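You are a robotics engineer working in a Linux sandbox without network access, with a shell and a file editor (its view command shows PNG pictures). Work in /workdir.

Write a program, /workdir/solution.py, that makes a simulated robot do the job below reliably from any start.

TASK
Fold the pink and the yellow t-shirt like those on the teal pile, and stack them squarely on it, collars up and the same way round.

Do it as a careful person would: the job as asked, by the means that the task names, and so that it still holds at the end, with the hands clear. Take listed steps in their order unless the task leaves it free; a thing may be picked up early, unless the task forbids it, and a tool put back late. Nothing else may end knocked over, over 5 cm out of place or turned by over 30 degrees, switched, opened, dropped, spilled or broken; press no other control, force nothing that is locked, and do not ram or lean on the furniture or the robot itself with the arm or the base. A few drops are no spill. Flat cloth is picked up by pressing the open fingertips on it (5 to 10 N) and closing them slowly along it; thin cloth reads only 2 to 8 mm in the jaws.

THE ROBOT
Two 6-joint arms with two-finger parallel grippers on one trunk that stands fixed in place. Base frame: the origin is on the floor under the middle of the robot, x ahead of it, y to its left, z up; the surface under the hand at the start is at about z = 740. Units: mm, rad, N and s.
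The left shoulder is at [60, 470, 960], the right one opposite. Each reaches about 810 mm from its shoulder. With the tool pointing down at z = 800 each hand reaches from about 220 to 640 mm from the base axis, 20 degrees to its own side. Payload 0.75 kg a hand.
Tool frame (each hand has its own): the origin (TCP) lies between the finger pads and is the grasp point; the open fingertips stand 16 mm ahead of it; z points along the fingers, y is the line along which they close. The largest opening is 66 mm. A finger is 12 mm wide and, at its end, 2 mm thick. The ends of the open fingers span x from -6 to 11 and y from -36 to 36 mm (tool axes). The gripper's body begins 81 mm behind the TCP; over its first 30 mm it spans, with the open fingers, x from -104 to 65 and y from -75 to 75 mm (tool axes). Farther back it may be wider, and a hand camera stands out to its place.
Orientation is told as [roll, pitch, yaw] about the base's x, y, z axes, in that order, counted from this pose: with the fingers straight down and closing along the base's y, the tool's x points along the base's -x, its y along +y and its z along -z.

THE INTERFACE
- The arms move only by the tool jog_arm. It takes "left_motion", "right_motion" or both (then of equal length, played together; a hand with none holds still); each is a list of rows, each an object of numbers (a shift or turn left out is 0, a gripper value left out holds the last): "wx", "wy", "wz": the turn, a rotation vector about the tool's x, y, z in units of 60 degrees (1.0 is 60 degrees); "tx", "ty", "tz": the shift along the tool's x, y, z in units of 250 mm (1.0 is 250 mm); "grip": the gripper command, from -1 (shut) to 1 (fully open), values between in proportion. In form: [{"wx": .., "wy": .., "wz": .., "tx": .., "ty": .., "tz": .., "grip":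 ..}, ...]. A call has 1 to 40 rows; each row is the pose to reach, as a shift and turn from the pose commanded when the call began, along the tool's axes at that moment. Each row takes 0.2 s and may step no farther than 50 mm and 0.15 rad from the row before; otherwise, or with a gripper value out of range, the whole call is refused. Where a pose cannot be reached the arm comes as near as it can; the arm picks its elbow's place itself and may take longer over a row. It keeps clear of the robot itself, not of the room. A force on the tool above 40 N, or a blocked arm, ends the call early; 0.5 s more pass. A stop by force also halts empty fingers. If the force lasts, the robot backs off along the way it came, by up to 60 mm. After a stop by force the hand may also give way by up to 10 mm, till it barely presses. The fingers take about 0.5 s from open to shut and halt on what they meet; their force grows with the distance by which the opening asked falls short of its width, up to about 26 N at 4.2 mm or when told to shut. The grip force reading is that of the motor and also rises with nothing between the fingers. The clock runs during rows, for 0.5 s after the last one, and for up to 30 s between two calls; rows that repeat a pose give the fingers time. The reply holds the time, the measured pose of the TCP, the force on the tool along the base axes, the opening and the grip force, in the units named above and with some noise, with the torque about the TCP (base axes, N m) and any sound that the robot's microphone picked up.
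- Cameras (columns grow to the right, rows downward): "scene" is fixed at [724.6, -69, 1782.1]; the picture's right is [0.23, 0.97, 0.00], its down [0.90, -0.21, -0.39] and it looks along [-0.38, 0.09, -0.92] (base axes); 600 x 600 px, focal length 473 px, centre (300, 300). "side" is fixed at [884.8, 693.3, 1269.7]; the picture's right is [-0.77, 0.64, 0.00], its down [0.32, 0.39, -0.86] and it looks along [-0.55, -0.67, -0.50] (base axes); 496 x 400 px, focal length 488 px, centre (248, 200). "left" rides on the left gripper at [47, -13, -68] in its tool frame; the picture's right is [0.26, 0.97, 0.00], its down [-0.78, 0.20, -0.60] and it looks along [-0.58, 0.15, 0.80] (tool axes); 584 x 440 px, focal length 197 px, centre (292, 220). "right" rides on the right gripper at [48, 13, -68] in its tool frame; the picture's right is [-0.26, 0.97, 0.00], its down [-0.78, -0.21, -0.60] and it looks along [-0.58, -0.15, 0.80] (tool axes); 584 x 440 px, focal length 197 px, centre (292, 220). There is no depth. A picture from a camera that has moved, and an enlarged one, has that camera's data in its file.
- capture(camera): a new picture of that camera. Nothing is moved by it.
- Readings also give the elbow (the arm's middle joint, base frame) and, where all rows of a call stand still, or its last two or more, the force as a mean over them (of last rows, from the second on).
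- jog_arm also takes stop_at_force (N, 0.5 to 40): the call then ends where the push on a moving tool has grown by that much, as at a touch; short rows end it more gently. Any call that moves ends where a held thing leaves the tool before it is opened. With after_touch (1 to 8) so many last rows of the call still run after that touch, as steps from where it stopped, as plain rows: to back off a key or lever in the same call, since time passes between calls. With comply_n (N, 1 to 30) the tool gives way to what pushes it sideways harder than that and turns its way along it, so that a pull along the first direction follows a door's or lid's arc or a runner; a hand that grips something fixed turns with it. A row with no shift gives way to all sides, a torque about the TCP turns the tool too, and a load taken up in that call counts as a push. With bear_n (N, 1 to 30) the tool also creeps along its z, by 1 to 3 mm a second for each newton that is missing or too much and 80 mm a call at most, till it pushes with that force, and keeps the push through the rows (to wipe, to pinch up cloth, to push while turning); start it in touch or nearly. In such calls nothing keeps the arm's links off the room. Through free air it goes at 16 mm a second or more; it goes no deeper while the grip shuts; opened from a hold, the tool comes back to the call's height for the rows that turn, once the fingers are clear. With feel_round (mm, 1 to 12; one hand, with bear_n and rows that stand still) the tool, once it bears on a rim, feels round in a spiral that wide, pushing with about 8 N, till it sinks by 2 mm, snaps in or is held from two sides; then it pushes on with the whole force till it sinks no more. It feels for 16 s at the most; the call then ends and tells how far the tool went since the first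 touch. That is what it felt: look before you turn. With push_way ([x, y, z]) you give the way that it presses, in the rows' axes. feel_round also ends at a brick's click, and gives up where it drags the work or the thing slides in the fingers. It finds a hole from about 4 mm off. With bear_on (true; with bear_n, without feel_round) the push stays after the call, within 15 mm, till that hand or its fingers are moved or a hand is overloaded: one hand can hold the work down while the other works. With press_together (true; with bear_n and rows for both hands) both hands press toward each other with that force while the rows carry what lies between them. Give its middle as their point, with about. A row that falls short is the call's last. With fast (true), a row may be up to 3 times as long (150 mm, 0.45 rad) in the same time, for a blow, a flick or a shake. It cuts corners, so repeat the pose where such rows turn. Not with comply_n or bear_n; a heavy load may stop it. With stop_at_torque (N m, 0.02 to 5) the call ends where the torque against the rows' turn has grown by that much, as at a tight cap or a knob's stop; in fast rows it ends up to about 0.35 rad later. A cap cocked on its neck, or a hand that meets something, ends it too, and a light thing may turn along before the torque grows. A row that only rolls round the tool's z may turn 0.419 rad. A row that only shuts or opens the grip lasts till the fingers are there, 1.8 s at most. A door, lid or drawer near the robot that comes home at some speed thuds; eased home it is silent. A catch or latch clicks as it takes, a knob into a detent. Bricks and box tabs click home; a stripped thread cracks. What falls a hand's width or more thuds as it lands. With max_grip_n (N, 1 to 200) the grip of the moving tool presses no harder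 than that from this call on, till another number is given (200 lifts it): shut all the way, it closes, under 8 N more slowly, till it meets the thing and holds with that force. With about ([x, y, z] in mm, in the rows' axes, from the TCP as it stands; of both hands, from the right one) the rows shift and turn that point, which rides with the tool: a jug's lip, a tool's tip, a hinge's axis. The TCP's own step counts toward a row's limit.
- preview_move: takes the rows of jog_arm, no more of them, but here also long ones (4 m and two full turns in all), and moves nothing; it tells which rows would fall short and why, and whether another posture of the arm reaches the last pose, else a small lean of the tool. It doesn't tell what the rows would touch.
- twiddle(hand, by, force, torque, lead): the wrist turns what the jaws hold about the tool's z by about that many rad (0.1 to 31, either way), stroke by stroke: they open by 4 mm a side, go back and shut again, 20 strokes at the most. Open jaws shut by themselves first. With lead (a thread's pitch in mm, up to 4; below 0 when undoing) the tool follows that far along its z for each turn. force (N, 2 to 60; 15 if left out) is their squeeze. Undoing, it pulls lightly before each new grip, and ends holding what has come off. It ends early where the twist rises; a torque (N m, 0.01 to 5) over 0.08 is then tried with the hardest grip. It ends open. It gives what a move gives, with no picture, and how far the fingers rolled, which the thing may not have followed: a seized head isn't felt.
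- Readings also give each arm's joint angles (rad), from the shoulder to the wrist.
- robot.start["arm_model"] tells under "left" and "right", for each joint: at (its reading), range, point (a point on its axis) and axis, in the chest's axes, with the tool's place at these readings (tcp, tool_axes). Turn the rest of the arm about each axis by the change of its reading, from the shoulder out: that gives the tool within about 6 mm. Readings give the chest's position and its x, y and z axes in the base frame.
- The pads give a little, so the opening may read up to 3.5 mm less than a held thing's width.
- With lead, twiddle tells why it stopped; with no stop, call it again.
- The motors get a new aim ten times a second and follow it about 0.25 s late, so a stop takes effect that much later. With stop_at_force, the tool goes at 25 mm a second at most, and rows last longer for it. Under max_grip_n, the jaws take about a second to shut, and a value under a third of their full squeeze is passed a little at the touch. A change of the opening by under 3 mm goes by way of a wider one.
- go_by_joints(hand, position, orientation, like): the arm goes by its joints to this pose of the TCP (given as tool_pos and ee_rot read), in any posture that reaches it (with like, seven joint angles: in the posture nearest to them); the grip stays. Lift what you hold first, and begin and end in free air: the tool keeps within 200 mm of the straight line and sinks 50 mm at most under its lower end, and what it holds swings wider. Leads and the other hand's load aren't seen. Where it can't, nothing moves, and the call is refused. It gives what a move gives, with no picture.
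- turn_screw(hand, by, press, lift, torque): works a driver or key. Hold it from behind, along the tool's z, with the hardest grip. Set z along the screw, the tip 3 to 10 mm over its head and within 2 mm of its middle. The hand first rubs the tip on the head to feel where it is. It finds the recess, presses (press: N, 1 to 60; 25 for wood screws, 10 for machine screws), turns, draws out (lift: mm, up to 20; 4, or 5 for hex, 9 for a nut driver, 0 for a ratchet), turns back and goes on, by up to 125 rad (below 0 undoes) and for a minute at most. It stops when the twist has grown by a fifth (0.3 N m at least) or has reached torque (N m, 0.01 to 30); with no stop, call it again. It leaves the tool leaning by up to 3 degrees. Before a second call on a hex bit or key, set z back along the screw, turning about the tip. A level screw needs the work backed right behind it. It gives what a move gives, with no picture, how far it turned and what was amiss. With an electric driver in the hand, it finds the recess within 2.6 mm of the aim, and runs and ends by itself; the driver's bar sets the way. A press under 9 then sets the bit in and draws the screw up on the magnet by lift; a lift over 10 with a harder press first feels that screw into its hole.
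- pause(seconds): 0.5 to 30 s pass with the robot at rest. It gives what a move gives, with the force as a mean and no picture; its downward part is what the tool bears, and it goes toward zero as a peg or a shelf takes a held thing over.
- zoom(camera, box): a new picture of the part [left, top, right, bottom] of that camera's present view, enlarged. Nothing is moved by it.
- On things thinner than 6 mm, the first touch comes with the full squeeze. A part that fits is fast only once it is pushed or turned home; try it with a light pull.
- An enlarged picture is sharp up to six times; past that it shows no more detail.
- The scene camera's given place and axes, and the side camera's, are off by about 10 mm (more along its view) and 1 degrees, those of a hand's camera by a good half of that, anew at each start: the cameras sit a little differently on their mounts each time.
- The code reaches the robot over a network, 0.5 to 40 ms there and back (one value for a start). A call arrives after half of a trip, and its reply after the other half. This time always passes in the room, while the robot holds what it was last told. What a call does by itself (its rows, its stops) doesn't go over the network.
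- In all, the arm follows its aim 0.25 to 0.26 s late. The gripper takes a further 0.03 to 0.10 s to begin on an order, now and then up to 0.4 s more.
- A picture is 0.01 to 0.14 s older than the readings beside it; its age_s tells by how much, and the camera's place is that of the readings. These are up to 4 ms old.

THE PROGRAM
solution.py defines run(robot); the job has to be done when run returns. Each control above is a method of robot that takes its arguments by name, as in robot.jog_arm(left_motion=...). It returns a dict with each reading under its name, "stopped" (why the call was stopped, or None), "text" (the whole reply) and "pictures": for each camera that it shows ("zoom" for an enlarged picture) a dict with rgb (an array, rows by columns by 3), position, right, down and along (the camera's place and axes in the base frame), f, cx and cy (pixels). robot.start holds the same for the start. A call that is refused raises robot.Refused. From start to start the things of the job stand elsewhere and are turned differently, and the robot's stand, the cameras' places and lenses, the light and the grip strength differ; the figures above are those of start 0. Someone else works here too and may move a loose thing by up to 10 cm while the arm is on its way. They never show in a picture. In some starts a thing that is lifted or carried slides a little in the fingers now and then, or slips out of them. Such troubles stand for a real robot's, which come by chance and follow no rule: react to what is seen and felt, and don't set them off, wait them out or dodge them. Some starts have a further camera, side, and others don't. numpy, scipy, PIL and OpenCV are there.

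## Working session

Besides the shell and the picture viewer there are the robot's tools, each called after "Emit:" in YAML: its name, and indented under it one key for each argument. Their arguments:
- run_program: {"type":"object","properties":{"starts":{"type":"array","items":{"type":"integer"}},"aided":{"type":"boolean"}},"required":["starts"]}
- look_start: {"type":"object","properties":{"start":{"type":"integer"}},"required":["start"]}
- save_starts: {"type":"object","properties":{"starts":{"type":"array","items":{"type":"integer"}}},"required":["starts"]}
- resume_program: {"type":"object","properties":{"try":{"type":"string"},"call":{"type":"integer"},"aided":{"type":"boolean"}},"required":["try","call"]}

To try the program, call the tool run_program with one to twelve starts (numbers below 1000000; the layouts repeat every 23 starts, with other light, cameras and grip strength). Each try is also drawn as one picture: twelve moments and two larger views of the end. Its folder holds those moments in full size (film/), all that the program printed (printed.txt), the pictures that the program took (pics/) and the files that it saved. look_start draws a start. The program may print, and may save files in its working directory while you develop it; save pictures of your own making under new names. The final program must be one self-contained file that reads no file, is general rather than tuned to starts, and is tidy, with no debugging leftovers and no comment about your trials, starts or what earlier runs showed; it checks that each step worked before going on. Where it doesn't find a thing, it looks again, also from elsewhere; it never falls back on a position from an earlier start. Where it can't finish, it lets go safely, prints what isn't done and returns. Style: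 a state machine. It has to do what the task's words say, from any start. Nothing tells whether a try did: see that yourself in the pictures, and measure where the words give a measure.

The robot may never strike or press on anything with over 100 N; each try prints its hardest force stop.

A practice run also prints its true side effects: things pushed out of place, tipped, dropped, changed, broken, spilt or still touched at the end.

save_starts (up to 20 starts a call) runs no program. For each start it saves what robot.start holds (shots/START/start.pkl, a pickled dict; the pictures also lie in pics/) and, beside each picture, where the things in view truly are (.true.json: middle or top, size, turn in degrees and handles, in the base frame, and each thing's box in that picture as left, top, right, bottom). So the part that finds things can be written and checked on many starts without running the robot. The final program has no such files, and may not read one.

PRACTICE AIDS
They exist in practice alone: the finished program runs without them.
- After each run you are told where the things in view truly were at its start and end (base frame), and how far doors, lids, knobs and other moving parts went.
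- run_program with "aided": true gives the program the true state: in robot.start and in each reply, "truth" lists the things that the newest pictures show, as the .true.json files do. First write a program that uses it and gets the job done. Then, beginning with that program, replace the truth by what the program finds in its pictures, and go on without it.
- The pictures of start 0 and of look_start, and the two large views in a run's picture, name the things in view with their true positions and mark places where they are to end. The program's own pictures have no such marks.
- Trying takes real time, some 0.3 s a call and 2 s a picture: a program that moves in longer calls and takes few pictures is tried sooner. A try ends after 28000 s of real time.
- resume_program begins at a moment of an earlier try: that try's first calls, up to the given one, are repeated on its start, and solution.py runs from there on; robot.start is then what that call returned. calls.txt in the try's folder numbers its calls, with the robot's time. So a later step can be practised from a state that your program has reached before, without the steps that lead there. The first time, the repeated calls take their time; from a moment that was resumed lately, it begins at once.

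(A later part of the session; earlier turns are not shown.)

View /workdir/view/t.png

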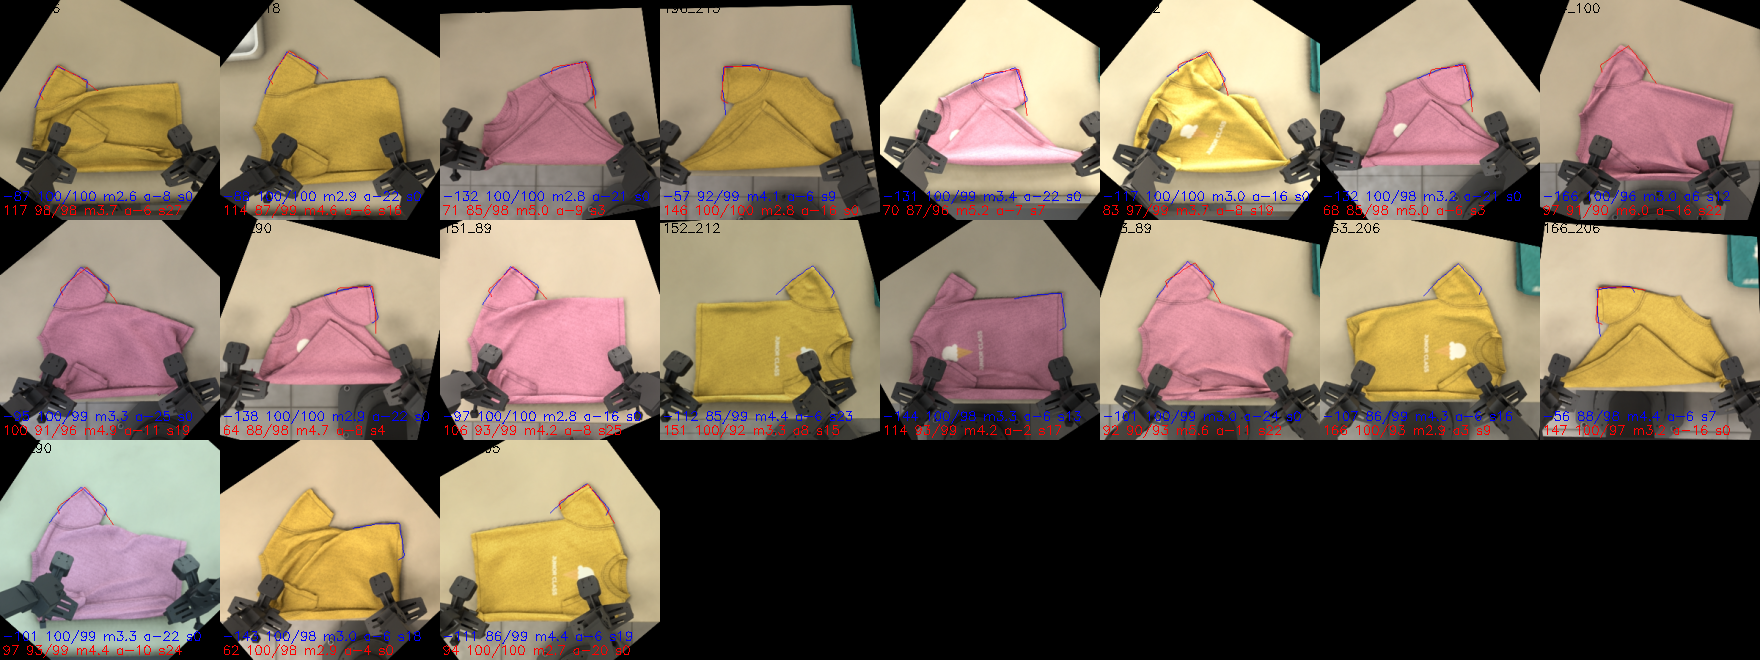

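```bash
cd /workdir && wc src/* && cat src/c_job.py | sed -n 1,430p
```

```text
  429  2259 18569 src/a_motion.py
  328  1965 16605 src/b_vision.py
  827  5029 43155 src/c_job.py
 1584  9253 78329 total
# ----------------------------------------------------------------- the job

NEAREST_X = 260.            # nearer than this the hands would meet the robot's stand
STRIP_WIDTH = 178.          # of a shirt with both sides folded in; it settles a little wider
FOLDED_HEIGHT = 21.
SCOOP_DEPTH = 48.           # how far from its open end a folded shirt is first taken
MAX_PICKS, MAX_SPREADS, MAX_TURNS, MAX_RETRIES = 12, 11, 5, 3
PATIENCE = 1000.            # seconds after which no shirt is begun anew
LOOSE, FOLDED, STACKED = range(3)
Layer = namedtuple('Layer', 'colour size offset')


def hem_hand(frame):
    """The hand on whose side the hem of a shirt with this frame lies."""
    return LEFT if frame.axes[0, 1] > 0 else RIGHT


class Shirt:
    def __init__(self, colour):
        self.colour = colour
        self.stage = LOOSE
        self.hand = None        # the hand on whose side it is shaken out
        self.keeper = None      # the hand that took hold of it last
        self.at_hem = None      # the hand at a hem corner, once the other has the shoulder above it
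        self.shift = 0.         # how far to the left it is laid down next
        self.span = 0.          # distance between the hands with the cloth taut
        self.collar = 0.        # direction in which the collar lies
        self.box = None         # its outline once it is folded
        self.depth = 0.         # how far from its open end it is then held
        self.set_aside = False
        self.tidy = False
        self.visits = Counter()


class Job:
    """A state machine: each state is a method that returns the next state, or None at the end."""

    def __init__(self, robot):
        self.arms, self.eyes = Arms(robot), Eyes(robot, 'scene', np.zeros(6))
        self.shirts = [Shirt('pink'), Shirt('yellow')]
        self.edge = self.near = 0.      # x of the table's edge, and of the nearest place to work at
        self.free = None                # a bare place on the table
        self.home = self.pile = None    # the pile's own place, and its frame while it is away from there
        self.layers = [Layer('teal', vec(PILE_LENGTH, PILE_WIDTH), vec(0, 0))]
        self.given_up = False

    @property
    def shirt(self):
        """The shirt that is dealt with next."""
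        return min(self.shirts, key=lambda shirt: (shirt.stage, shirt.set_aside))

    @property
    def top(self):
        return PILE_HEIGHT + FOLDED_HEIGHT * (len(self.layers) - 1)

    @property
    def laying_x(self):
        """Where the hands end when they lay the shirt out, so that its far side stays in reach."""
        return min(self.near + 25, 410)

    @property
    def overhang(self):
        return max(0, self.edge + 18 - self.laying_x)

    @property
    def ready_place(self):
        """Where a folded shirt lies to be taken up by both hands."""
        x = max(self.edge + 92, 435)
        return vec(x, min(165, crossing(x - 58) + 42))

    @property
    def stacking_place(self):
        x = max(self.edge + 70, 430)
        return vec(x, -min(195, crossing(x + 52, 58) + 55))

    def run(self, state):
        failures = Counter()
        while state:
            try:
                failures[state], state = 0, state()
            except Mishap as mishap:
                print(f'{state.__name__}: {mishap}')
                failures[state] += 1
                state = self.recover(state, failures[state])

    def recover(self, state, failures):
        """The state to go on with after this one has failed so many times in a row."""
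        shaking_out = state in (self.pick, self.trail, self.stretch, self.spread, self.first_side)
        if shaking_out and len(self.arms.holding()) == 1 and self.shirt.visits['trail'] < MAX_RETRIES:
            return self.trail
        self.put_down()
        if shaking_out:
            return self.plan
        if state in (self.turn_over, self.second_side, self.square_up, self.halve):
            return state if failures < MAX_RETRIES else self.plan
        if state == self.smooth:
            return state if failures < MAX_RETRIES else self.swing
        if state == self.lift:
            return self.begin_anew
        if state in (self.flip, self.withdraw):
            return self.inspect
        if failures < MAX_RETRIES + 2 * (state == self.scoop):
            return state
        if state in (self.calibrate, self.make_room):
            return self.plan
        self.given_up = True
        return self.report if state in (self.survey, self.return_pile) else self.plan

    def plan(self):
        """Choose the next part of the job."""
        stage = self.shirt.stage
        if stage == FOLDED and not self.given_up:
            return self.bring if self.pile else self.fetch_pile
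        if self.pile:
            return self.return_pile
        return self.pick if stage == LOOSE and not self.given_up else self.report

    def begin_anew(self):
        self.shirt.stage = LOOSE
        return self.plan

    def report(self):
        for shirt in self.shirts:
            if shirt.stage != STACKED or not shirt.tidy:
                lack = ('folded and stacked', 'stacked', 'lying squarely on the pile')[shirt.stage]
                print(f'not done: the {shirt.colour} shirt is not {lack}')
        if self.pile:
            print('not done: the pile is not back in its place')

    # ------------------------------------------------------------ helpers

    def lift_hands(self, held):
        """Raise both hands; those that hold nothing open first and then go aside."""
        aim, empty = self.arms.aim, [h for h in HANDS if h not in held]
        self.arms.move(Leg({h: aim[h].shifted(z=3) for h in empty}, 0., rows=3),
                       Leg({h: at(h, aim[h].tip[:2], max(180, self.arms.height(h))) for h in HANDS}), aside(*empty))

    def put_down(self):
        """Lay down what the hands hold, open them and clear the table."""
        arms = self.arms
        for _ in range(MAX_RETRIES):
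            try:
                arms.unwind()
                held = arms.holding()
                self.lift_hands(held)
                if held:
                    ys = {h: 110 * SIDE[h] * (len(held) - 1) + 90 * bool(self.pile) for h in held}
                    arms.move(Leg({h: at(h, (self.near + 170, ys[h]), 480) for h in held}),
                              Leg({h: at(h, (self.near + 70, ys[h]), 30) for h in held}))
                    arms.release(*held)
                return
            except Mishap as mishap:
                print(f'put_down: {mishap}')

    def look_down(self, hand, xy, colour, height):
        """Look for the cloth with a hand's camera, from above xy."""
        arms = self.arms
        turning = [Leg({hand: at(hand, xy, 280, tilt=37, roll=roll)}, OPEN, step=110) for roll in (70, 155)]
        arms.move(*turning, rest(1))
        eyes = Eyes(arms.robot, hand, arms.camera_error(hand))
        eyes.learn_table(vec(self.edge + 220, xy[1]))
        patch = eyes.look(colour, height)
        arms.move(turning[0], parked(hand))
        return patch

    def see(self, colour=None, height=4.):
        """The cloth of this colour; if it is not found, look with the arms out of the way, then from the hands."""
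        colour, arms = colour or self.shirt.colour, self.arms
        patch, empty = self.eyes.look(colour, height), [h for h in HANDS if not arms.holds(h)]
        if patch is None and empty:
            arms.move(parked(*empty))
            patch = self.eyes.look(colour, height)
        for hand in empty if len(empty) == 2 else ():
            patch = patch or self.look_down(hand, vec(self.edge + 250, 350 * SIDE[hand]), colour, height)
        if patch is None:
            raise Mishap(f'no {colour} cloth is in view')
        return patch

    def see_pile(self):
        """The frame of the pile, as told by its top layer."""
        layer = self.layers[-1]
        patch = self.see(layer.colour, self.top - 3)
        if patch.outline[:, 0].min() < self.edge + 10:      # what is dark beside it is the floor, which hides nothing
            patch.edges = patch.outline
        if len(patch.edges) < .8 * len(patch.outline):
            patch = self.look_down(RIGHT, patch.middle, layer.colour, self.top - 3) or patch
        frame = patch.top_of_pile(layer.size)
        return frame._replace(origin=frame.origin - layer.offset)

    def pinch(self, patch, wishes, opening=.1, top=0.):
        """Pinch cloth that lies at the height top; wishes gives (point, heading, tilt) for each hand."""
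        def poses(shares):
            return {h: pressing(h, points[h], top, shares[h], *wishes[h][1:]).shifted(*-lag[h]) for h in wishes}

        arms, light = self.arms, dict.fromkeys(wishes, .1)
        push, lag = dict.fromkeys(wishes, 1.), dict.fromkeys(wishes, np.zeros(3))
        for attempt in range(MAX_RETRIES):
            grip, points = opening + .15 * attempt, {}
            for hand, (point, *posture) in wishes.items():
                jaw = at(hand, point, top, *posture).axes[:2, 1] * 16.5 * (grip + 1)
                points[hand] = patch.inside(point, 8 + 4 * attempt, jaw)
                if overreach(hand, points[hand]) > 25:
                    raise Mishap(f'the cloth at {points[hand].round()} is beyond the {hand} hand')
            if not attempt:
                arms.move(Leg(raised(poses(light), 90), grip, step=110), Leg(raised(poses(light), 45)))
                most = {h: np.interp(norm(points[h] - SHOULDER[h][:2]), [280, 420], [3, 15]) for h in wishes}
                lag = {h: np.clip(arms.lag(h), (-6, -6, 0), (6, 6, most[h])) for h in wishes}
                if not arms.holding():
                    self.eyes.require_unmoved(patch)
            reopen = [Leg({h: arms.aim[h].shifted(z=12) for h in wishes}, grip, rows=2)] if attempt else []
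            touching, pressed = poses(light), poses(push)
            try:
                arms.move(*reopen, Leg(raised(touching, 22)), Leg(touching), Leg(pressed, step=SLOW_STEP),
                          Leg(raised(pressed, -1), SHUT, SLOW_STEP))
            except Mishap:
                push = {h: push[h] - .25 for h in wishes}
                continue
            push = {h: push[h] + np.clip((12 - arms.support(h)) / 10, .1, .7) for h in wishes}
            least = TWO_LAYERS if attempt < MAX_RETRIES - 1 else HELD_WIDTH
            wishes = {h: wish for h, wish in wishes.items() if arms.opening(h) < least}
            if not wishes:
                return
        raise Mishap('the fingers did not catch the cloth')

    def pinch_both(self, patch, wishes, opening=.1):
        """Pinch with both hands or with neither, so that the cloth stays as it lies."""
        try:
            self.pinch(patch, wishes, opening)
        except Mishap:
            if self.arms.holding():
                self.arms.let_go(*self.arms.holding())
            raise

    def within_reach(self, hand, points, slack):
        """Those of the points at which the hand can pinch."""
        return points[(points[:, 0] > max(self.edge, NEAREST_X)) & (overreach(hand, points) < slack)
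                      & (norm(points - SHOULDER[hand][:2]) > 295)]

    def area_of(self, patch):
        """The area of a shirt that has been laid out, with the part that is hidden at the table's edge."""
        return patch.area + 420 * self.overhang

    def turn_back_overhang(self):
        """Fold the held edge onto the table; hanging over, it would pull the shirt to the floor."""
        if self.overhang > 10:
            self.fold_over(dict.fromkeys(HANDS, vec(2 * self.overhang, 0)), .5)

    def lay(self, ends, hang, end_height=6.):
        """Swing the shirt, which hangs this long, outward, let it touch down and draw it toward the robot up to ends."""
        def both(ahead, height, step=70.):
            return Leg({h: at(h, ends[h] + vec(ahead, 0), height) for h in HANDS}, step=step)

        out = min(hang + 50, *(farthest_x(h, ends[h][1], hang + 15) - ends[h][0] for h in HANDS))
        self.arms.move(both(max(out - 330, 405 - self.laying_x), hang + 60), rest(4), both(out, hang + 15, 145), rest(1),
                       both(out, hang - 35), both(55, end_height + 65, 80),
                       Leg({h: at(h, ends[h], end_height, radial(h, ends[h]) / 2) for h in HANDS}, step=40))
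        self.arms.require_hold(*HANDS)

    def fold_over(self, ways, outward=1.):
        """Carry what the hands hold over in an arc; outward is how far the fingers point away from the shoulder."""
        def arc(hand, k):
            xy = self.arms.measured(hand).tip[:2] + ways[hand] * (2 * k + 1 - np.cos(np.pi * k)) / 4
            return at(hand, xy, .4 * norm(ways[hand]) * np.sin(np.pi * k) + 12 * k, outward * radial(hand, xy))

        self.arms.move(*(Leg({h: arc(h, k) for h in ways}, step=45) for k in np.linspace(0, 1, 9)[1:]))

    def slide(self, hand, patch, start, goal, top, heading, force=8.):
        """Press the open fingertips on a thing this high, with this force at least, and draw it along."""
        def above(xy, height, **leg):
            return Leg(raised({hand: at(hand, xy, top, heading, 25)}, height), OPEN, **leg)

        def press(xy):
            nonlocal level
            for _ in range(6):
                arms.move(Leg({hand: pressing(hand, xy, level, 1, heading, 25)}, step=45))
                lack = force - arms.support(hand)
                if lack < 3 or level < top - 45:
                    break
                level -= min(lack, 8)

        arms, level = self.arms, top - 4
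        arms.move(above(start, 110, step=110), above(start, 45, rows=2))
        if patch:
            self.eyes.require_unmoved(patch)
        arms.move(above(start, 0, rows=2))
        press(start)
        began = arms.measured(hand).tip[:2]
        for share in .15, .55, 1:
            press(start + share * (goal - start))
        press(goal + np.clip(goal - start - (arms.measured(hand).tip[:2] - began), -45, 45))
        end = arms.measured(hand).tip[:2]
        arms.move(above(end, 20, rows=2), above(end, 120), parked(hand))

    def slide_in(self, patch, y):
        """Slide a folded shirt to this y, with the hand on whose side it lies."""
        hand = LEFT if patch.middle[1] > 0 else RIGHT
        self.slide(hand, patch, patch.middle, vec(self.ready_place[0], y), 4, -20 * SIDE[hand])

    def shove(self, patch, spots, pivot, way, turn):
        """Press the shut fingertips on two spots of the cloth, shift it by way and turn it about the pivot."""
        def tips(k):
            frame = Frame(pivot + k * (way + 10 * unit(way)), 1.07 * k * turn)
            return {h: at(h, frame.point(*spots[h] - pivot), -8, -70 * SIDE[h], 38).shifted(z=-lag[h]) for h in HANDS}

        arms, lag = self.arms, dict.fromkeys(HANDS, 0.)
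        arms.move(Leg(raised(tips(0), 100), SHUT, step=110), Leg(raised(tips(0), 55)))
        lag = {h: np.clip(arms.lag(h)[2], 0, 12) for h in HANDS}
        self.eyes.require_unmoved(patch)
        arms.move(Leg(tips(0), rows=3), *(Leg(tips(k), step=30) for k in np.linspace(0, 1, 7)[1:]),
                  Leg(raised(tips(1), 100)), aside(*HANDS))

    def slide_pile(self, goal, tolerance):
        """Slide the pile until it lies at the goal."""
        def in_reach(xy):
            return xy - max(0, overreach(RIGHT, xy) + 8) * toward(radial(RIGHT, xy))

        for _ in range(5):
            self.pile = self.see_pile()
            start = end = self.pile.origin
            if self.home is None:
                self.home = start
            if norm(goal - start) < tolerance:
                return
            if norm(in_reach(goal) - in_reach(start)) < 70:
                end = goal
            elif overreach(RIGHT, start) > 15:
                end = in_reach(start) - 10 * toward(radial(RIGHT, start))
            else:
                end = in_reach(start + (1.04 if len(self.layers) == 1 else 1) * (goal - start))
            offset = max(in_reach(start) - start, in_reach(end) - end, key=norm)
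            before = self.eyes.patch(self.eyes.whole, self.layers[-1].colour, self.top - 3)
            self.slide(RIGHT, before, start + offset, end + offset, self.top - 4 * len(self.layers), 20,
                       15 if len(self.layers) > 1 else 10)
        raise Mishap('the pile does not slide into place')

    # ------------------------------------------------------------ getting ready

    def survey(self):
        """Find the table's edge, the shirts and a free place between them."""
        self.arms.move(parked(*HANDS))
        self.edge = self.eyes.table_edge()
        self.near = max(self.edge, NEAREST_X + 15)
        spans = {shirt: self.see(shirt.colour).outline[:, 1] for shirt in self.shirts}
        left, right = self.shirts = sorted(spans, key=lambda shirt: -spans[shirt].mean())
        left.hand, right.hand = HANDS
        self.free = vec(max(self.edge + 80, 410), np.clip((spans[left].min() + spans[right].max()) / 2, -50, 50))
        return self.calibrate

    def feel_table(self, poses):
        """Lower the shut fingers step by step until the table holds them; gives each hand's reading there."""
        arms, touches = self.arms, {}
        arms.move(Leg(raised(poses, 70), SHUT, step=110), Leg(raised(poses, 22), rows=2))
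        for height in range(15, -42, -7):
            before = {h: arms.measured(h).tip[2] for h in poses if h not in touches}
            if before:
                arms.move(Leg({h: poses[h].shifted(z=height) for h in before}))
                touches.update({h: arms.read(h) for h in before
                                if before[h] - arms.measured(h).tip[2] < 2.5 and arms.support(h) > 5})
        arms.move(Leg(raised(poses, 70)))
        return touches.items()

    def calibrate(self):
        """Show the fingertips to the camera and touch the table, to learn the errors of the joints and the camera."""
        arms, eyes, (x, y) = self.arms, self.eyes, self.free
        sightings, touches = [], []
        for roll, places in ((-90, [(620, 320, 45), (x + 70, 215, 5)]),
                             (90, [(x + 40, 300, -90), (690, 110, -55), (x + 20, 75, -95)])):
            arms.move(aside(*HANDS))
            for out, across, heading in places:
                arms.move(Leg({h: at(h, (out, across * SIDE[h]), 170, heading * SIDE[h], 80, roll * SIDE[h])
                               for h in HANDS}, SHUT, step=110), rest(1))
                picture = eyes.zoom((out, 0), 2.5 * across + 330)
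                sightings += [(h, arms.read(h), picture, eyes.fingertip(picture, arms.read(h))) for h in HANDS]
        sightings = [sighting for sighting in sightings if sighting[3] is not None]
        arms.move(Leg({h: at(h, (x, y + 130 * SIDE[h]), 200) for h in HANDS}, step=110))
        for out, across, heading, tilt in ((0, 110, -45, -10), (0, 70, -90, 45), (60, 80, -40, 40), (50, 110, 5, 30)):
            touches += self.feel_table({h: at(h, (x + out, y + across * SIDE[h]), 0, heading * SIDE[h], tilt)
                                        for h in HANDS})
        arms.move(aside(*HANDS), parked(*HANDS))
        offsets, eyes.error = fit_errors(sightings, touches)
        arms.set_offsets(offsets)
        self.edge = eyes.table_edge()
        self.near = max(self.edge, NEAREST_X + 15)
        return self.make_room

    def make_room(self):
        """Slide the waiting shirt outward, off the part of the table that folding needs."""
        waiting = self.shirts[1]
        patch, side = self.see(waiting.colour, 15), SIDE[waiting.hand]
        lack = np.interp(self.near, [300, 440], [320, 390]) - (side * patch.outline[:, 1]).min()
        if lack > 20:
            start = np.maximum(patch.middle - vec(0, 30 * side), (min(330, patch.middle[0] + 45), -np.inf))
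            self.slide(waiting.hand, patch, start, start + vec(0, side * lack), 16, 0, 5)
        return self.plan

    # ------------------------------------------------------------ shaking out

    def pick(self):
        """Pinch the tip of cloth that sticks out most."""
        shirt = self.shirt
        shirt.visits = Counter(pick=shirt.visits['pick'] + 1, flip=shirt.visits['flip'])
        if shirt.visits['pick'] > MAX_PICKS or self.arms.reply['t'] > PATIENCE:
            self.given_up = True
            return self.plan
        patch = self.see(height=8)
        for hand in shirt.hand, OTHER[shirt.hand]:
            outline = self.within_reach(hand, patch.edges, 0)
            if len(outline):
                tip = outline[norm(outline - patch.middle).argmax()]
                self.pinch(patch, {hand: (patch.inside(tip, 14),)}, .4)
                return self.trail
        self.arms.move(parked(*HANDS))
        raise Mishap('no part of the shirt is seen in reach')

    def trail(self):
        """Hang the shirt from one hand, trail it on the table and pinch its far end with the other."""
        arms, shirt = self.arms, self.shirt
        shirt.visits['trail'] += 1
        if not arms.holding() or shirt.visits['trail'] > MAX_RETRIES:
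            raise Mishap('no good hold was found')
        hand = arms.holding()[0]
        other, side = OTHER[hand], SIDE[hand]
        x, y = np.clip(self.edge + 130, 370, 545), -110 * side
        way, height = (np.interp(x, [450, 545], [570, 530]), 35) if hand == shirt.hand else (470, 100)
        self.lift_hands([hand])
        arms.move(Leg({hand: at(hand, (x - 30, y + 250 * side), 530)}, step=90), Leg({hand: at(hand, (x, y), 525)}),
                  rest(4), Leg({hand: at(hand, (x, y + 70 * side), 445)}, step=50),
                  Leg({hand: at(hand, (max(x, self.edge + 130), y + way * side), height, -45 * side, 20)}, step=60))
        arms.require_hold(hand)
        patch = self.see(height=8)
```

```bash
cd /workdir && cat src/c_job.py | sed -n '431,$p'
```

```text
        outline = self.within_reach(other, patch.edges, 15)
        if not len(outline):
            raise Mishap('the trailing end is out of reach')
        self.pinch(patch, {other: (outline[norm(outline - arms.aim[hand].tip[:2]).argmax()],)}, .15)
        shirt.keeper, shirt.at_hem, shirt.shift = other, None, 0.
        return self.stretch

    def stretch(self):
        """Draw the hands apart until the cloth is taut, to learn how far apart they hold it."""
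        arms, shirt = self.arms, self.shirt
        asked, lift = min(335 if shirt.at_hem else 300, max(240, arms.span() + 40)), [Leg(raised(arms.aim, 90))]
        while True:
            arms.move(*lift, Leg({h: at(h, (self.near / 2 + 350, SIDE[h] * asked / 2), 360, -30 * SIDE[h], 50)
                                  for h in HANDS}, rows=2, step=80), rest(1))
            if len(arms.holding()) == 1:
                return self.trail
            arms.require_hold(*HANDS)
            shirt.span = arms.span()
            if asked - shirt.span > 30 or asked > 520:
                shirt.visits['lay'] = 0
                return self.spread
            asked, lift = shirt.span + 66, []

    def next_hold(self, patch):
        """Which hand shifts to which point, which is at the hem if they then hold a side, and where to lay it next."""
        shirt, aim, hem, sleeve = self.shirt, self.arms.aim, patch.far_hem(), patch.far_sleeve()
        if hem:
            hand = OTHER[shirt.hand]
            lack = 95 - crossing(aim[hand].tip[0] + 240)
            return hand, hem.point(427, 155 * SIDE[hand]), None, -SIDE[hand] * np.clip(lack, 0, 150)
        if sleeve:
            hand = LEFT if sleeve.axes[:, 1].sum() < 0 else RIGHT
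            return hand, sleeve.point(55, 148), OTHER[hand], 0.
        corner = patch.far_corner()
        if corner is not None and shirt.span > 440:
            hand = min(HANDS, key=lambda h: norm(corner - aim[h].tip[:2]) - 40 * (h == shirt.keeper))
            return hand, corner, hand, 0.
        outline = patch.edges if len(patch.edges) else patch.outline
        return OTHER[shirt.keeper], outline[outline[:, 0].argmax()], None, 0.

    def spread(self):
        """Lay the shirt out and shift one hand, until it lies open with a side seam toward the robot."""
        arms, shirt = self.arms, self.shirt
        shirt.visits.update(['spread', 'lay'])
        if shirt.visits['spread'] > MAX_SPREADS:
            raise Mishap('no side of the shirt was found')
        hang = np.interp(shirt.span, [380, 440], [450, 365])
        if shirt.at_hem:
            hang = 385 if shirt.visits['turn'] else 410
        self.lay({h: vec(self.laying_x, shirt.shift + SIDE[h] * max(110, shirt.span / 2 - 11)) for h in HANDS},
                 hang, 12)
        patch = self.see()
        frame, fits = patch.far_side(shirt.at_hem)
        if fits[0] > .8 and fits[1] > .6 and abs(wrap(frame.angle - 90, 180)) < 22:
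            shirt.at_hem = hem_hand(frame)
        if shirt.at_hem and self.area_of(patch) > 72000:
            self.turn_back_overhang()
            arms.release(*HANDS)
            return self.turn_over
        hand, point, at_hem, shift = self.next_hold(patch)
        point = patch.inside(point, 14)
        lack = 25 - crossing(point[0]) - SIDE[hand] * point[1]
        nearer = np.clip(shirt.shift + SIDE[hand] * .8 * lack, -170, 170)
        if overreach(hand, point) > 12 and shirt.visits['lay'] < 3 and abs(nearer - shirt.shift) > 20:
            shirt.shift = nearer
            arms.move(Leg(raised(arms.aim, 90)))
            return self.spread
        self.turn_back_overhang()
        arms.let_go(hand)
        if overreach(hand, point) > 25 or norm(point - arms.aim[OTHER[hand]].tip[:2]) < 190:
            return self.trail
        self.pinch(patch, {hand: (point,)})
        shirt.keeper, shirt.at_hem, shirt.shift = hand, at_hem, shift
        return self.stretch

    # ------------------------------------------------------------ folding

    def turn_over(self):
        """Take the shirt by its far side, to turn it until it lies flat and face up, and then once more."""
        shirt, patch = self.shirt, self.see()
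        shirt.visits['turn'] += 1
        if self.area_of(patch) < 65000 or shirt.visits['turn'] > MAX_TURNS:
            return self.plan
        (frame, fits), sleeve = patch.far_side(shirt.at_hem), patch.far_sleeve()
        ready = min(fits) > .75 and self.area_of(patch) > 100000 and patch.print_share(frame, (75, 215), (-25, 60)) > .02
        if ready:
            shoulder = frame.point(np.clip(patch.extent(frame, 0, 90)[0], 12, 65) + 14, 86)
        elif fits[0] > .8 and fits[1] > .6:
            shoulder = frame.point(50, 132)
        elif sleeve and hem_hand(sleeve) == shirt.at_hem:
            frame, shoulder = sleeve, sleeve.point(50, 132)
        else:
            frame = Frame(patch.middle, 90 * SIDE[shirt.at_hem], -SIDE[shirt.at_hem])
            shoulder = patch.corner(frame, (-1, 1), norm(patch.outline - patch.corner(frame, (-1, -1))) < 275)
        shirt.at_hem = hem_hand(frame)
        points = {shirt.at_hem: patch.corner(frame, (1, 1)), OTHER[shirt.at_hem]: shoulder}
        if norm(points[LEFT] - points[RIGHT]) < (250 if shirt.visits['turn'] == 1 else 310):
            return self.plan
        self.pinch_both(patch, {h: (drawn_in(h, points[h]), radial(h, points[h]) / 3) for h in HANDS}, .15)
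        shirt.shift = 20 * SIDE[shirt.at_hem]
        return self.first_side if ready else self.stretch

    def first_side(self):
        """Lay the shirt face down with the near sleeve on top, and fold the near hem corner in."""
        arms, at_hem = self.arms, self.shirt.at_hem
        x, half = min(self.near + 75, 498), arms.span() / 2 - 5
        y = SIDE[at_hem] * (min(190, crossing(x - 12) - 8) - half)
        arms.move(Leg(raised(arms.aim, 60)))
        arms.require_hold(*HANDS)
        self.lay({h: vec(x - 57 * (h == at_hem), y + SIDE[h] * half) for h in HANDS}, 340)
        frame, fits = self.see().far_side(at_hem)
        if fits[0] > .6:
            flap = np.clip(-frame.local(arms.measured(at_hem).tip[:2])[1] - 72, 40, 82)
            self.fold_over({at_hem: 2 * flap * frame.axes[1]}, .5)
        arms.release(*HANDS)
        return self.second_side

    def second_side(self):
        """Fold the far side and its sleeve in, so that the shirt is as wide as the pile."""
        arms, shirt, patch = self.arms, self.shirt, self.see()
        frame, fits = patch.far_side(shirt.at_hem)
        folds = vec(*(patch.extent(frame, 1, down)[0] for down in (110, 250, 370)))
        cuff = patch.corner(frame, (0, 1), np.abs(frame.local(patch.outline)[:, 0] - 120) < 55)
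        tucked = frame.local(cuff)[1] < 175 and shirt.visits['turn'] < 4
        if min(fits) < .6 or folds.min() < -112 or folds.max() > -52 or np.ptp(folds) > 35 or tucked:
            return self.turn_over
        at_hem = shirt.at_hem = hem_hand(frame)
        starts = {at_hem: frame.point(np.clip(patch.extent(frame, 0, 138)[1], 390, 445) - 14, 148),
                  OTHER[at_hem]: patch.inside(cuff, 14)}
        self.pinch_both(patch, {h: (drawn_in(h, starts[h]),) for h in HANDS})
        held = {h: frame.local(arms.measured(h).tip[:2])[1] for h in HANDS}
        deeper = 2 * (90 - np.clip(folds.mean() + STRIP_WIDTH, 80, 97))
        self.fold_over({h: -(np.interp(held[h], [120, 140, 250], [65, 95, 250]) + deeper) * frame.axes[1] for h in HANDS})
        arms.release(*HANDS)
        shirt.collar = frame.angle + 180
        return self.square_up

    def square_up(self):
        """If need be, shove the strip clear of the table's edge, and its hem into the reach of both hands."""
        patch, side = self.see(height=8), SIDE[self.shirt.at_hem]
        frame, length, width = patch.box(90)
        if not (370 < length < 470 and 135 < width < 196):
            return self.plan
        corners = frame.point(side * vec(length / 2 - 16, -length / 2), width / 2 - 18)
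        if corners[:, 0].min() < self.near + 16 or overreach(OTHER[self.shirt.at_hem], corners[0]) > 15:
            x = max(frame.origin[0], self.near + 20 + width / 2)
            y = side * min(side * frame.origin[1], crossing(x - width / 2 + 18) + 14 - length / 2)
            self.shove(patch, {h: frame.point(175 * SIDE[h], 0) for h in HANDS}, frame.origin, vec(x, y) - frame.origin,
                       90 - frame.angle)
        return self.halve

    def halve(self):
        """Fold the hem over onto the shoulders."""
        arms, shirt, patch = self.arms, self.shirt, self.see(height=8)
        frame, length, width = patch.box(shirt.collar + 180)
        if not (370 < length < 470 and 135 < width < 205):
            return self.plan
        far, near, side = shirt.at_hem, OTHER[shirt.at_hem], SIDE[shirt.at_hem]
        frame = frame._replace(hand=-side)
        low, high = patch.extent(frame, 1, length / 2 - 25)
        across = {near: low + 18, far: high - 18}
        posture = {near: (75 * side, 46), far: (-70 * side, 30)}
        corners = {h: frame.point(patch.extent(frame, 0, across[h])[1] - 16, across[h]) for h in HANDS}
        self.pinch_both(patch, {h: (corners[h], *posture[h]) for h in HANDS}, .3)

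        def hem_at(along, height):
            return Leg({h: at(h, frame.point(along, .92 * across[h]), height, *posture[h]) for h in HANDS}, step=45)

        drawn = np.interp(frame.origin[0], [480, 550], [155, 180]) - side * frame.origin[1]
        arms.move(Leg(raised(arms.aim, 50)), hem_at(drawn - 15, 150), hem_at(drawn, 230))
        arms.require_hold(*HANDS)
        collar = np.clip(np.percentile(frame.local(self.see().outline)[:, 0], 1), drawn - 290, drawn - 230)
        arms.move(*(hem_at(collar + 266 - 137 * np.sin(a), 180 * np.cos(a) + 20 * np.sin(a))
                    for a in np.radians([0, 20, 40, 60, 75, 90])), hem_at(collar + 70, 22))
        arms.require_hold(*HANDS)
        arms.release(*HANDS)
        return self.smooth

    def smooth(self):
        """Hold the fold down with one hand and stroke the hem flat with the other, until few creases show."""
        arms, shirt, patch = self.arms, self.shirt, self.see(height=12)
        if abs(patch.middle[1]) > 130:
            self.slide_in(patch, 0)
            patch = self.see(height=12)
        held, start, tilt = (20, 62, 45) if shirt.visits['smooth'] else (24, 85, 35)
        shirt.visits['smooth'] += 1
        frame, length, _ = patch.box(shirt.collar)
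        hand = LEFT if frame.axes[0, 1] > 0 else RIGHT
        other, side = OTHER[hand], SIDE[hand]

        def holding(across, share):
            return {other: pressing(other, frame.point(held - length / 2, .85 * across), 4, share, 75 * side, 45)}

        def stroking(along, across, height):
            return {hand: at(hand, frame.point(along - length / 2, across), height, -75 * side, tilt)}

        for across, grip in (0, OPEN), (-55, .3), (55, .3):
            touching = holding(across, .1)
            arms.move(Leg({**raised(touching, 90), **stroking(110, across, 100)}, grip, step=110),
                      Leg({**raised(touching, 35), **stroking(start, across, 50)}), Leg(touching, step=SLOW_STEP),
                      Leg({**holding(across, 1), **stroking(start, across, 22)}, step=30))
            height = 18 - np.clip(arms.lag(hand)[2], -7, 6)
            arms.move(*(Leg(stroking(along, across, height), step=25) for along in (start + 15, length + 35)),
                      Leg(stroking(length + 50, across, 70)), Leg(raised(touching, 90)))
        arms.move(aside(*HANDS))
        after = self.see(height=12)
        slid, box = norm(after.middle - patch.middle) > 45, after.box(frame.angle)
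        shirt.collar = box.frame.angle
        if slid and box.width > box.length + 5:
            shirt.collar += np.copysign(90, frame.angle - box.frame.angle)
        if (slid or after.creases > .22) and shirt.visits['smooth'] < MAX_RETRIES:
            return self.smooth
        return self.swing if after.creases < .3 else self.begin_anew

    def swing(self):
        """Turn the folded shirt with two fingertips until it lies ready, its open end toward the robot."""
        shirt, patch = self.shirt, self.see(height=12)
        frame, length, width = patch.box(shirt.collar)
        shirt.visits['swing'] += 1
        if not (180 < length < 255 and 135 < width < 212) or shirt.visits['swing'] > 6:
            return self.begin_anew
        shirt.collar, turn, way = frame.angle, wrap(180 - frame.angle), self.ready_place - frame.origin
        more_to_fold = any(other.stage == LOOSE for other in self.shirts if other is not shirt)
        if abs(turn) < 10 + 10 * more_to_fold and (norm(way) < 20 + 4 * shirt.visits['swing'] or more_to_fold):
            shirt.visits['swing'] = 0
            if more_to_fold:
                return self.set_aside
            shirt.stage, shirt.set_aside = FOLDED, False
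            return self.scoop if self.pile else self.plan
        if abs(turn) > 40:
            spoke = frame.angle + 45 + 90 * round((45 - turn / 2 - frame.angle) / 90)
            spots = {h: frame.origin + 76 * SIDE[h] * toward(spoke) for h in HANDS}
        else:
            spots = {h: frame.point(np.interp(self.near, [340, 440], [0, 45]), -64 * SIDE[h]) for h in HANDS}
        if max(overreach(h, spots[h]) for h in HANDS) > 15:
            self.slide_in(patch, np.clip(frame.origin[1], 0, self.ready_place[1] - (70 if abs(turn) > 40 else 10)))
            return self.swing
        x, y = Frame(frame.origin + way, turn).point(*spots[RIGHT] - frame.origin)
        way[1] -= max(0, y + 10 - crossing(x))
        self.shove(patch, spots, frame.origin, way, turn)
        shirt.collar = 180.
        return self.swing

    def set_aside(self):
        """Slide the first folded shirt out of the way of the second."""
        shirt, patch = self.shirt, self.see(height=12)
        shirt.visits['aside'] += 1
        if patch.middle[1] < 420 and shirt.visits['aside'] <= MAX_RETRIES:
            self.slide(LEFT, patch, patch.middle, vec(max(425, self.edge + 105), 500), 4, -20)
            return self.set_aside
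        shirt.stage, shirt.set_aside = FOLDED, True
        return self.plan

    # ------------------------------------------------------------ stacking

    def fetch_pile(self):
        """Slide the pile to where both hands reach it."""
        self.arms.move(parked(*HANDS))
        try:
            self.slide_pile(self.stacking_place, 22)
        except Moved:
            if norm(self.pile.origin - self.home) < 30:
                self.home = self.pile = None
            raise
        return self.plan

    def bring(self):
        """Slide a folded shirt that was set aside back to the pile."""
        patch = self.see(height=12)
        if norm(patch.middle - self.ready_place) > 70:
            self.slide_in(patch, self.ready_place[1])
        return self.swing

    def scoop(self):
        """Slip a finger under each side of the folded shirt and shut the hands."""
        arms, shirt, patch = self.arms, self.shirt, self.see(height=12)
        frame, length, width = shirt.box = patch.box(0)
        shirt.visits['scoop'] += 1
        shirt.depth = SCOOP_DEPTH + 12 * min(2, shirt.visits['scoop'] - 1)
        along, inside = shirt.depth - length / 2, max(46, width / 2 - 40)
        across = outside = max(width / 2, *np.abs(patch.extent(frame, 1, along, 14))) + 13
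        arms.move(sides(frame, along, outside + 45, 170, 20, 90, grip=.85, step=100),
                  sides(frame, along, outside, 70, 52, 90, 60))
        self.eyes.require_unmoved(patch)
        eased = {LEFT: 3., RIGHT: 0.}

        def grazing(half):
            return {h: pose.shifted(z=eased[h]) for h, pose in sides(frame, along, half, -7, 52, 90, 60).poses.items()}

        arms.move(Leg(raised(grazing(outside), 25), step=50), Leg(grazing(outside), step=50, rows=3))
        eased = {h: eased[h] + arms.support(h) / 2.7 for h in HANDS}        # a finger that presses digs in and sticks
        try:
            for _ in range(16):
                arms.move(Leg(grazing(across), step=10))
                eased[RIGHT] += 2 * (arms.support(RIGHT) > 13 and arms.lag(RIGHT)[2] > -2)
                if arms.lag(LEFT)[:2] @ frame.axes[1] > 10:
                    eased[LEFT] += 2
                elif across > inside:
                    across = max(inside, across - 10)
                else:
                    break
            arms.move(Leg(grazing(across + 1), SHUT))
            if min(map(arms.opening, HANDS)) < (BOTH_HALVES if shirt.visits['scoop'] < MAX_RETRIES else TWO_LAYERS):
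                raise Mishap('the fingers did not get under the shirt')
        except Mishap:
            arms.move(Leg(raised(arms.aim, 4), .85), Leg(raised(grazing(outside + 10), 8), step=20))
            raise
        return self.lift

    def lift(self):
        """Draw the shirt taut and carry it, hanging, to the near end of the pile."""
        arms, top, (frame, length, width) = self.arms, self.top, self.shirt.box
        hang = length - self.shirt.depth
        start = length / 2 - hang
        for half in width / 2 - vec(34, 27, 20, 13):
            arms.move(sides(frame, start, half, 45, 72, 90, step=20))
            if 2 * half - arms.span() > 13:
                break
        self.shirt.span = arms.span() + 4
        half = self.shirt.span / 2
        rise = sides(frame, start + 30, half, 120, 85, 120), sides(frame, start + 60, half, top + hang + 30, 85, 170)
        try:
            arms.move(*rise, sides(self.pile, -length / 2 - 21, half, top + hang + 36, 85, 180), rest(2))
            arms.require_hold(*HANDS)
        except Mishap:
            arms.move(rise[1], sides(frame, start + 60, half + 15, 60, 70, 90))
            raise
        return self.flip

    def flip(self):
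        """Roll the hands over, so that the shirt comes down on the pile face up, its fold first."""
        arms, shirt = self.arms, self.shirt
        hang, end = shirt.box.length - shirt.depth, shirt.box.length / 2 - shirt.depth - 8
        skew = (arms.lag(LEFT) - arms.lag(RIGHT)) * vec(.5, 0, .5)
        legs = [sides(self.pile, end - back, shirt.span / 2, self.top + height, tilt, roll)
                for back, height, tilt, roll in ((hang + 18, hang - 4, 85, 195), (.63 * hang, .82 * hang, 82, 225),
                                                 (.21 * hang, .46 * hang, 77, 255), (0, 17, 70, 270))]
        try:
            arms.move(*(Leg({h: leg.poses[h].shifted(*-SIDE[h] * skew) for h in HANDS}, step=35) for leg in legs))
        except Stopped:
            arms.move(legs[-1]._replace(step=SLOW_STEP))
        return self.withdraw

    def withdraw(self):
        """Draw each hand out sideways and stroke that side flat, while the other hand holds the pile down."""
        arms, held = self.arms, dict(self.arms.aim)
        here = Frame((held[LEFT].tip + held[RIGHT].tip)[:2] / 2, self.pile.angle)

        def off(hand, outward, up, unroll=20.):
            return {hand: held[hand].shifted(*outward * SIDE[hand] * here.axes[1], up).rolled(-unroll * SIDE[hand])}

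        def leave(hand, sag):
            """The legs for one hand, whose arm sinks by sag as it draws back."""
            return (Leg(off(hand, 3, 12 + sag / 4, 0), AJAR, rows=3), Leg(off(hand, 60, 18 + sag, 0), step=20),
                    Leg(off(hand, 60, 55)), Leg(off(hand, -30, 55), SHUT),
                    Leg(off(hand, -30, sag / 2 - 3), step=30), Leg(off(hand, 55, sag - 2), step=20), Leg(off(hand, 60, 55)))

        arms.move(Leg(off(RIGHT, 6, -10, 0), rows=2), *leave(LEFT, 10))
        arms.move(Leg(off(LEFT, -5, 50)), Leg(off(LEFT, -5, -12), step=25), *leave(RIGHT, 0))
        arms.move(Leg({**off(LEFT, 5, 60), **off(RIGHT, 75, 60)}),
                  *(sides(here, 0, 190, self.top + 185, 60, roll, step=100) for roll in (220, 110)), parked(*HANDS))
        return self.inspect

    def inspect(self):
        """See whether the shirt lies folded and face up, squarely on the pile."""
        shirt, pile, patch = self.shirt, self.pile, self.see(height=self.top + FOLDED_HEIGHT - 3)
        frame, length, width = patch.box(pile.angle)
        shirt.visits['flip'] += 1
        shirt.tidy = (norm(frame.origin - pile.origin) < 32 and abs(frame.angle - pile.angle) < 13
                      and 170 < length < 260 and 145 < width < 232 and patch.print_is_upright(pile.angle))
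        if not shirt.tidy and shirt.visits['flip'] < MAX_RETRIES and self.arms.reply['t'] < PATIENCE - 60:
            return self.unstack
        shirt.stage = STACKED
        self.layers.append(Layer(shirt.colour, vec(length, width), frame.origin - pile.origin))
        return self.plan

    def unstack(self):
        """Take a shirt that came down badly off the pile, to fold it anew."""
        patch = self.see(height=self.top)
        point = patch.inside(self.pile.point(-20, 40), 20)
        if np.abs(self.pile.local(point)).max() < PILE_WIDTH / 2:
            self.pinch(patch, {RIGHT: (point,)}, top=self.top - 4)
            self.arms.move(Leg({RIGHT: at(RIGHT, point, self.top + 480)}))
            self.put_down()
        return self.begin_anew

    def return_pile(self):
        """Slide the pile back to where it was."""
        self.arms.move(parked(*HANDS))
        self.slide_pile(self.home, 20)
        self.pile = None
        return self.plan


def run(robot):
    job = Job(robot)
    job.run(job.survey)
```

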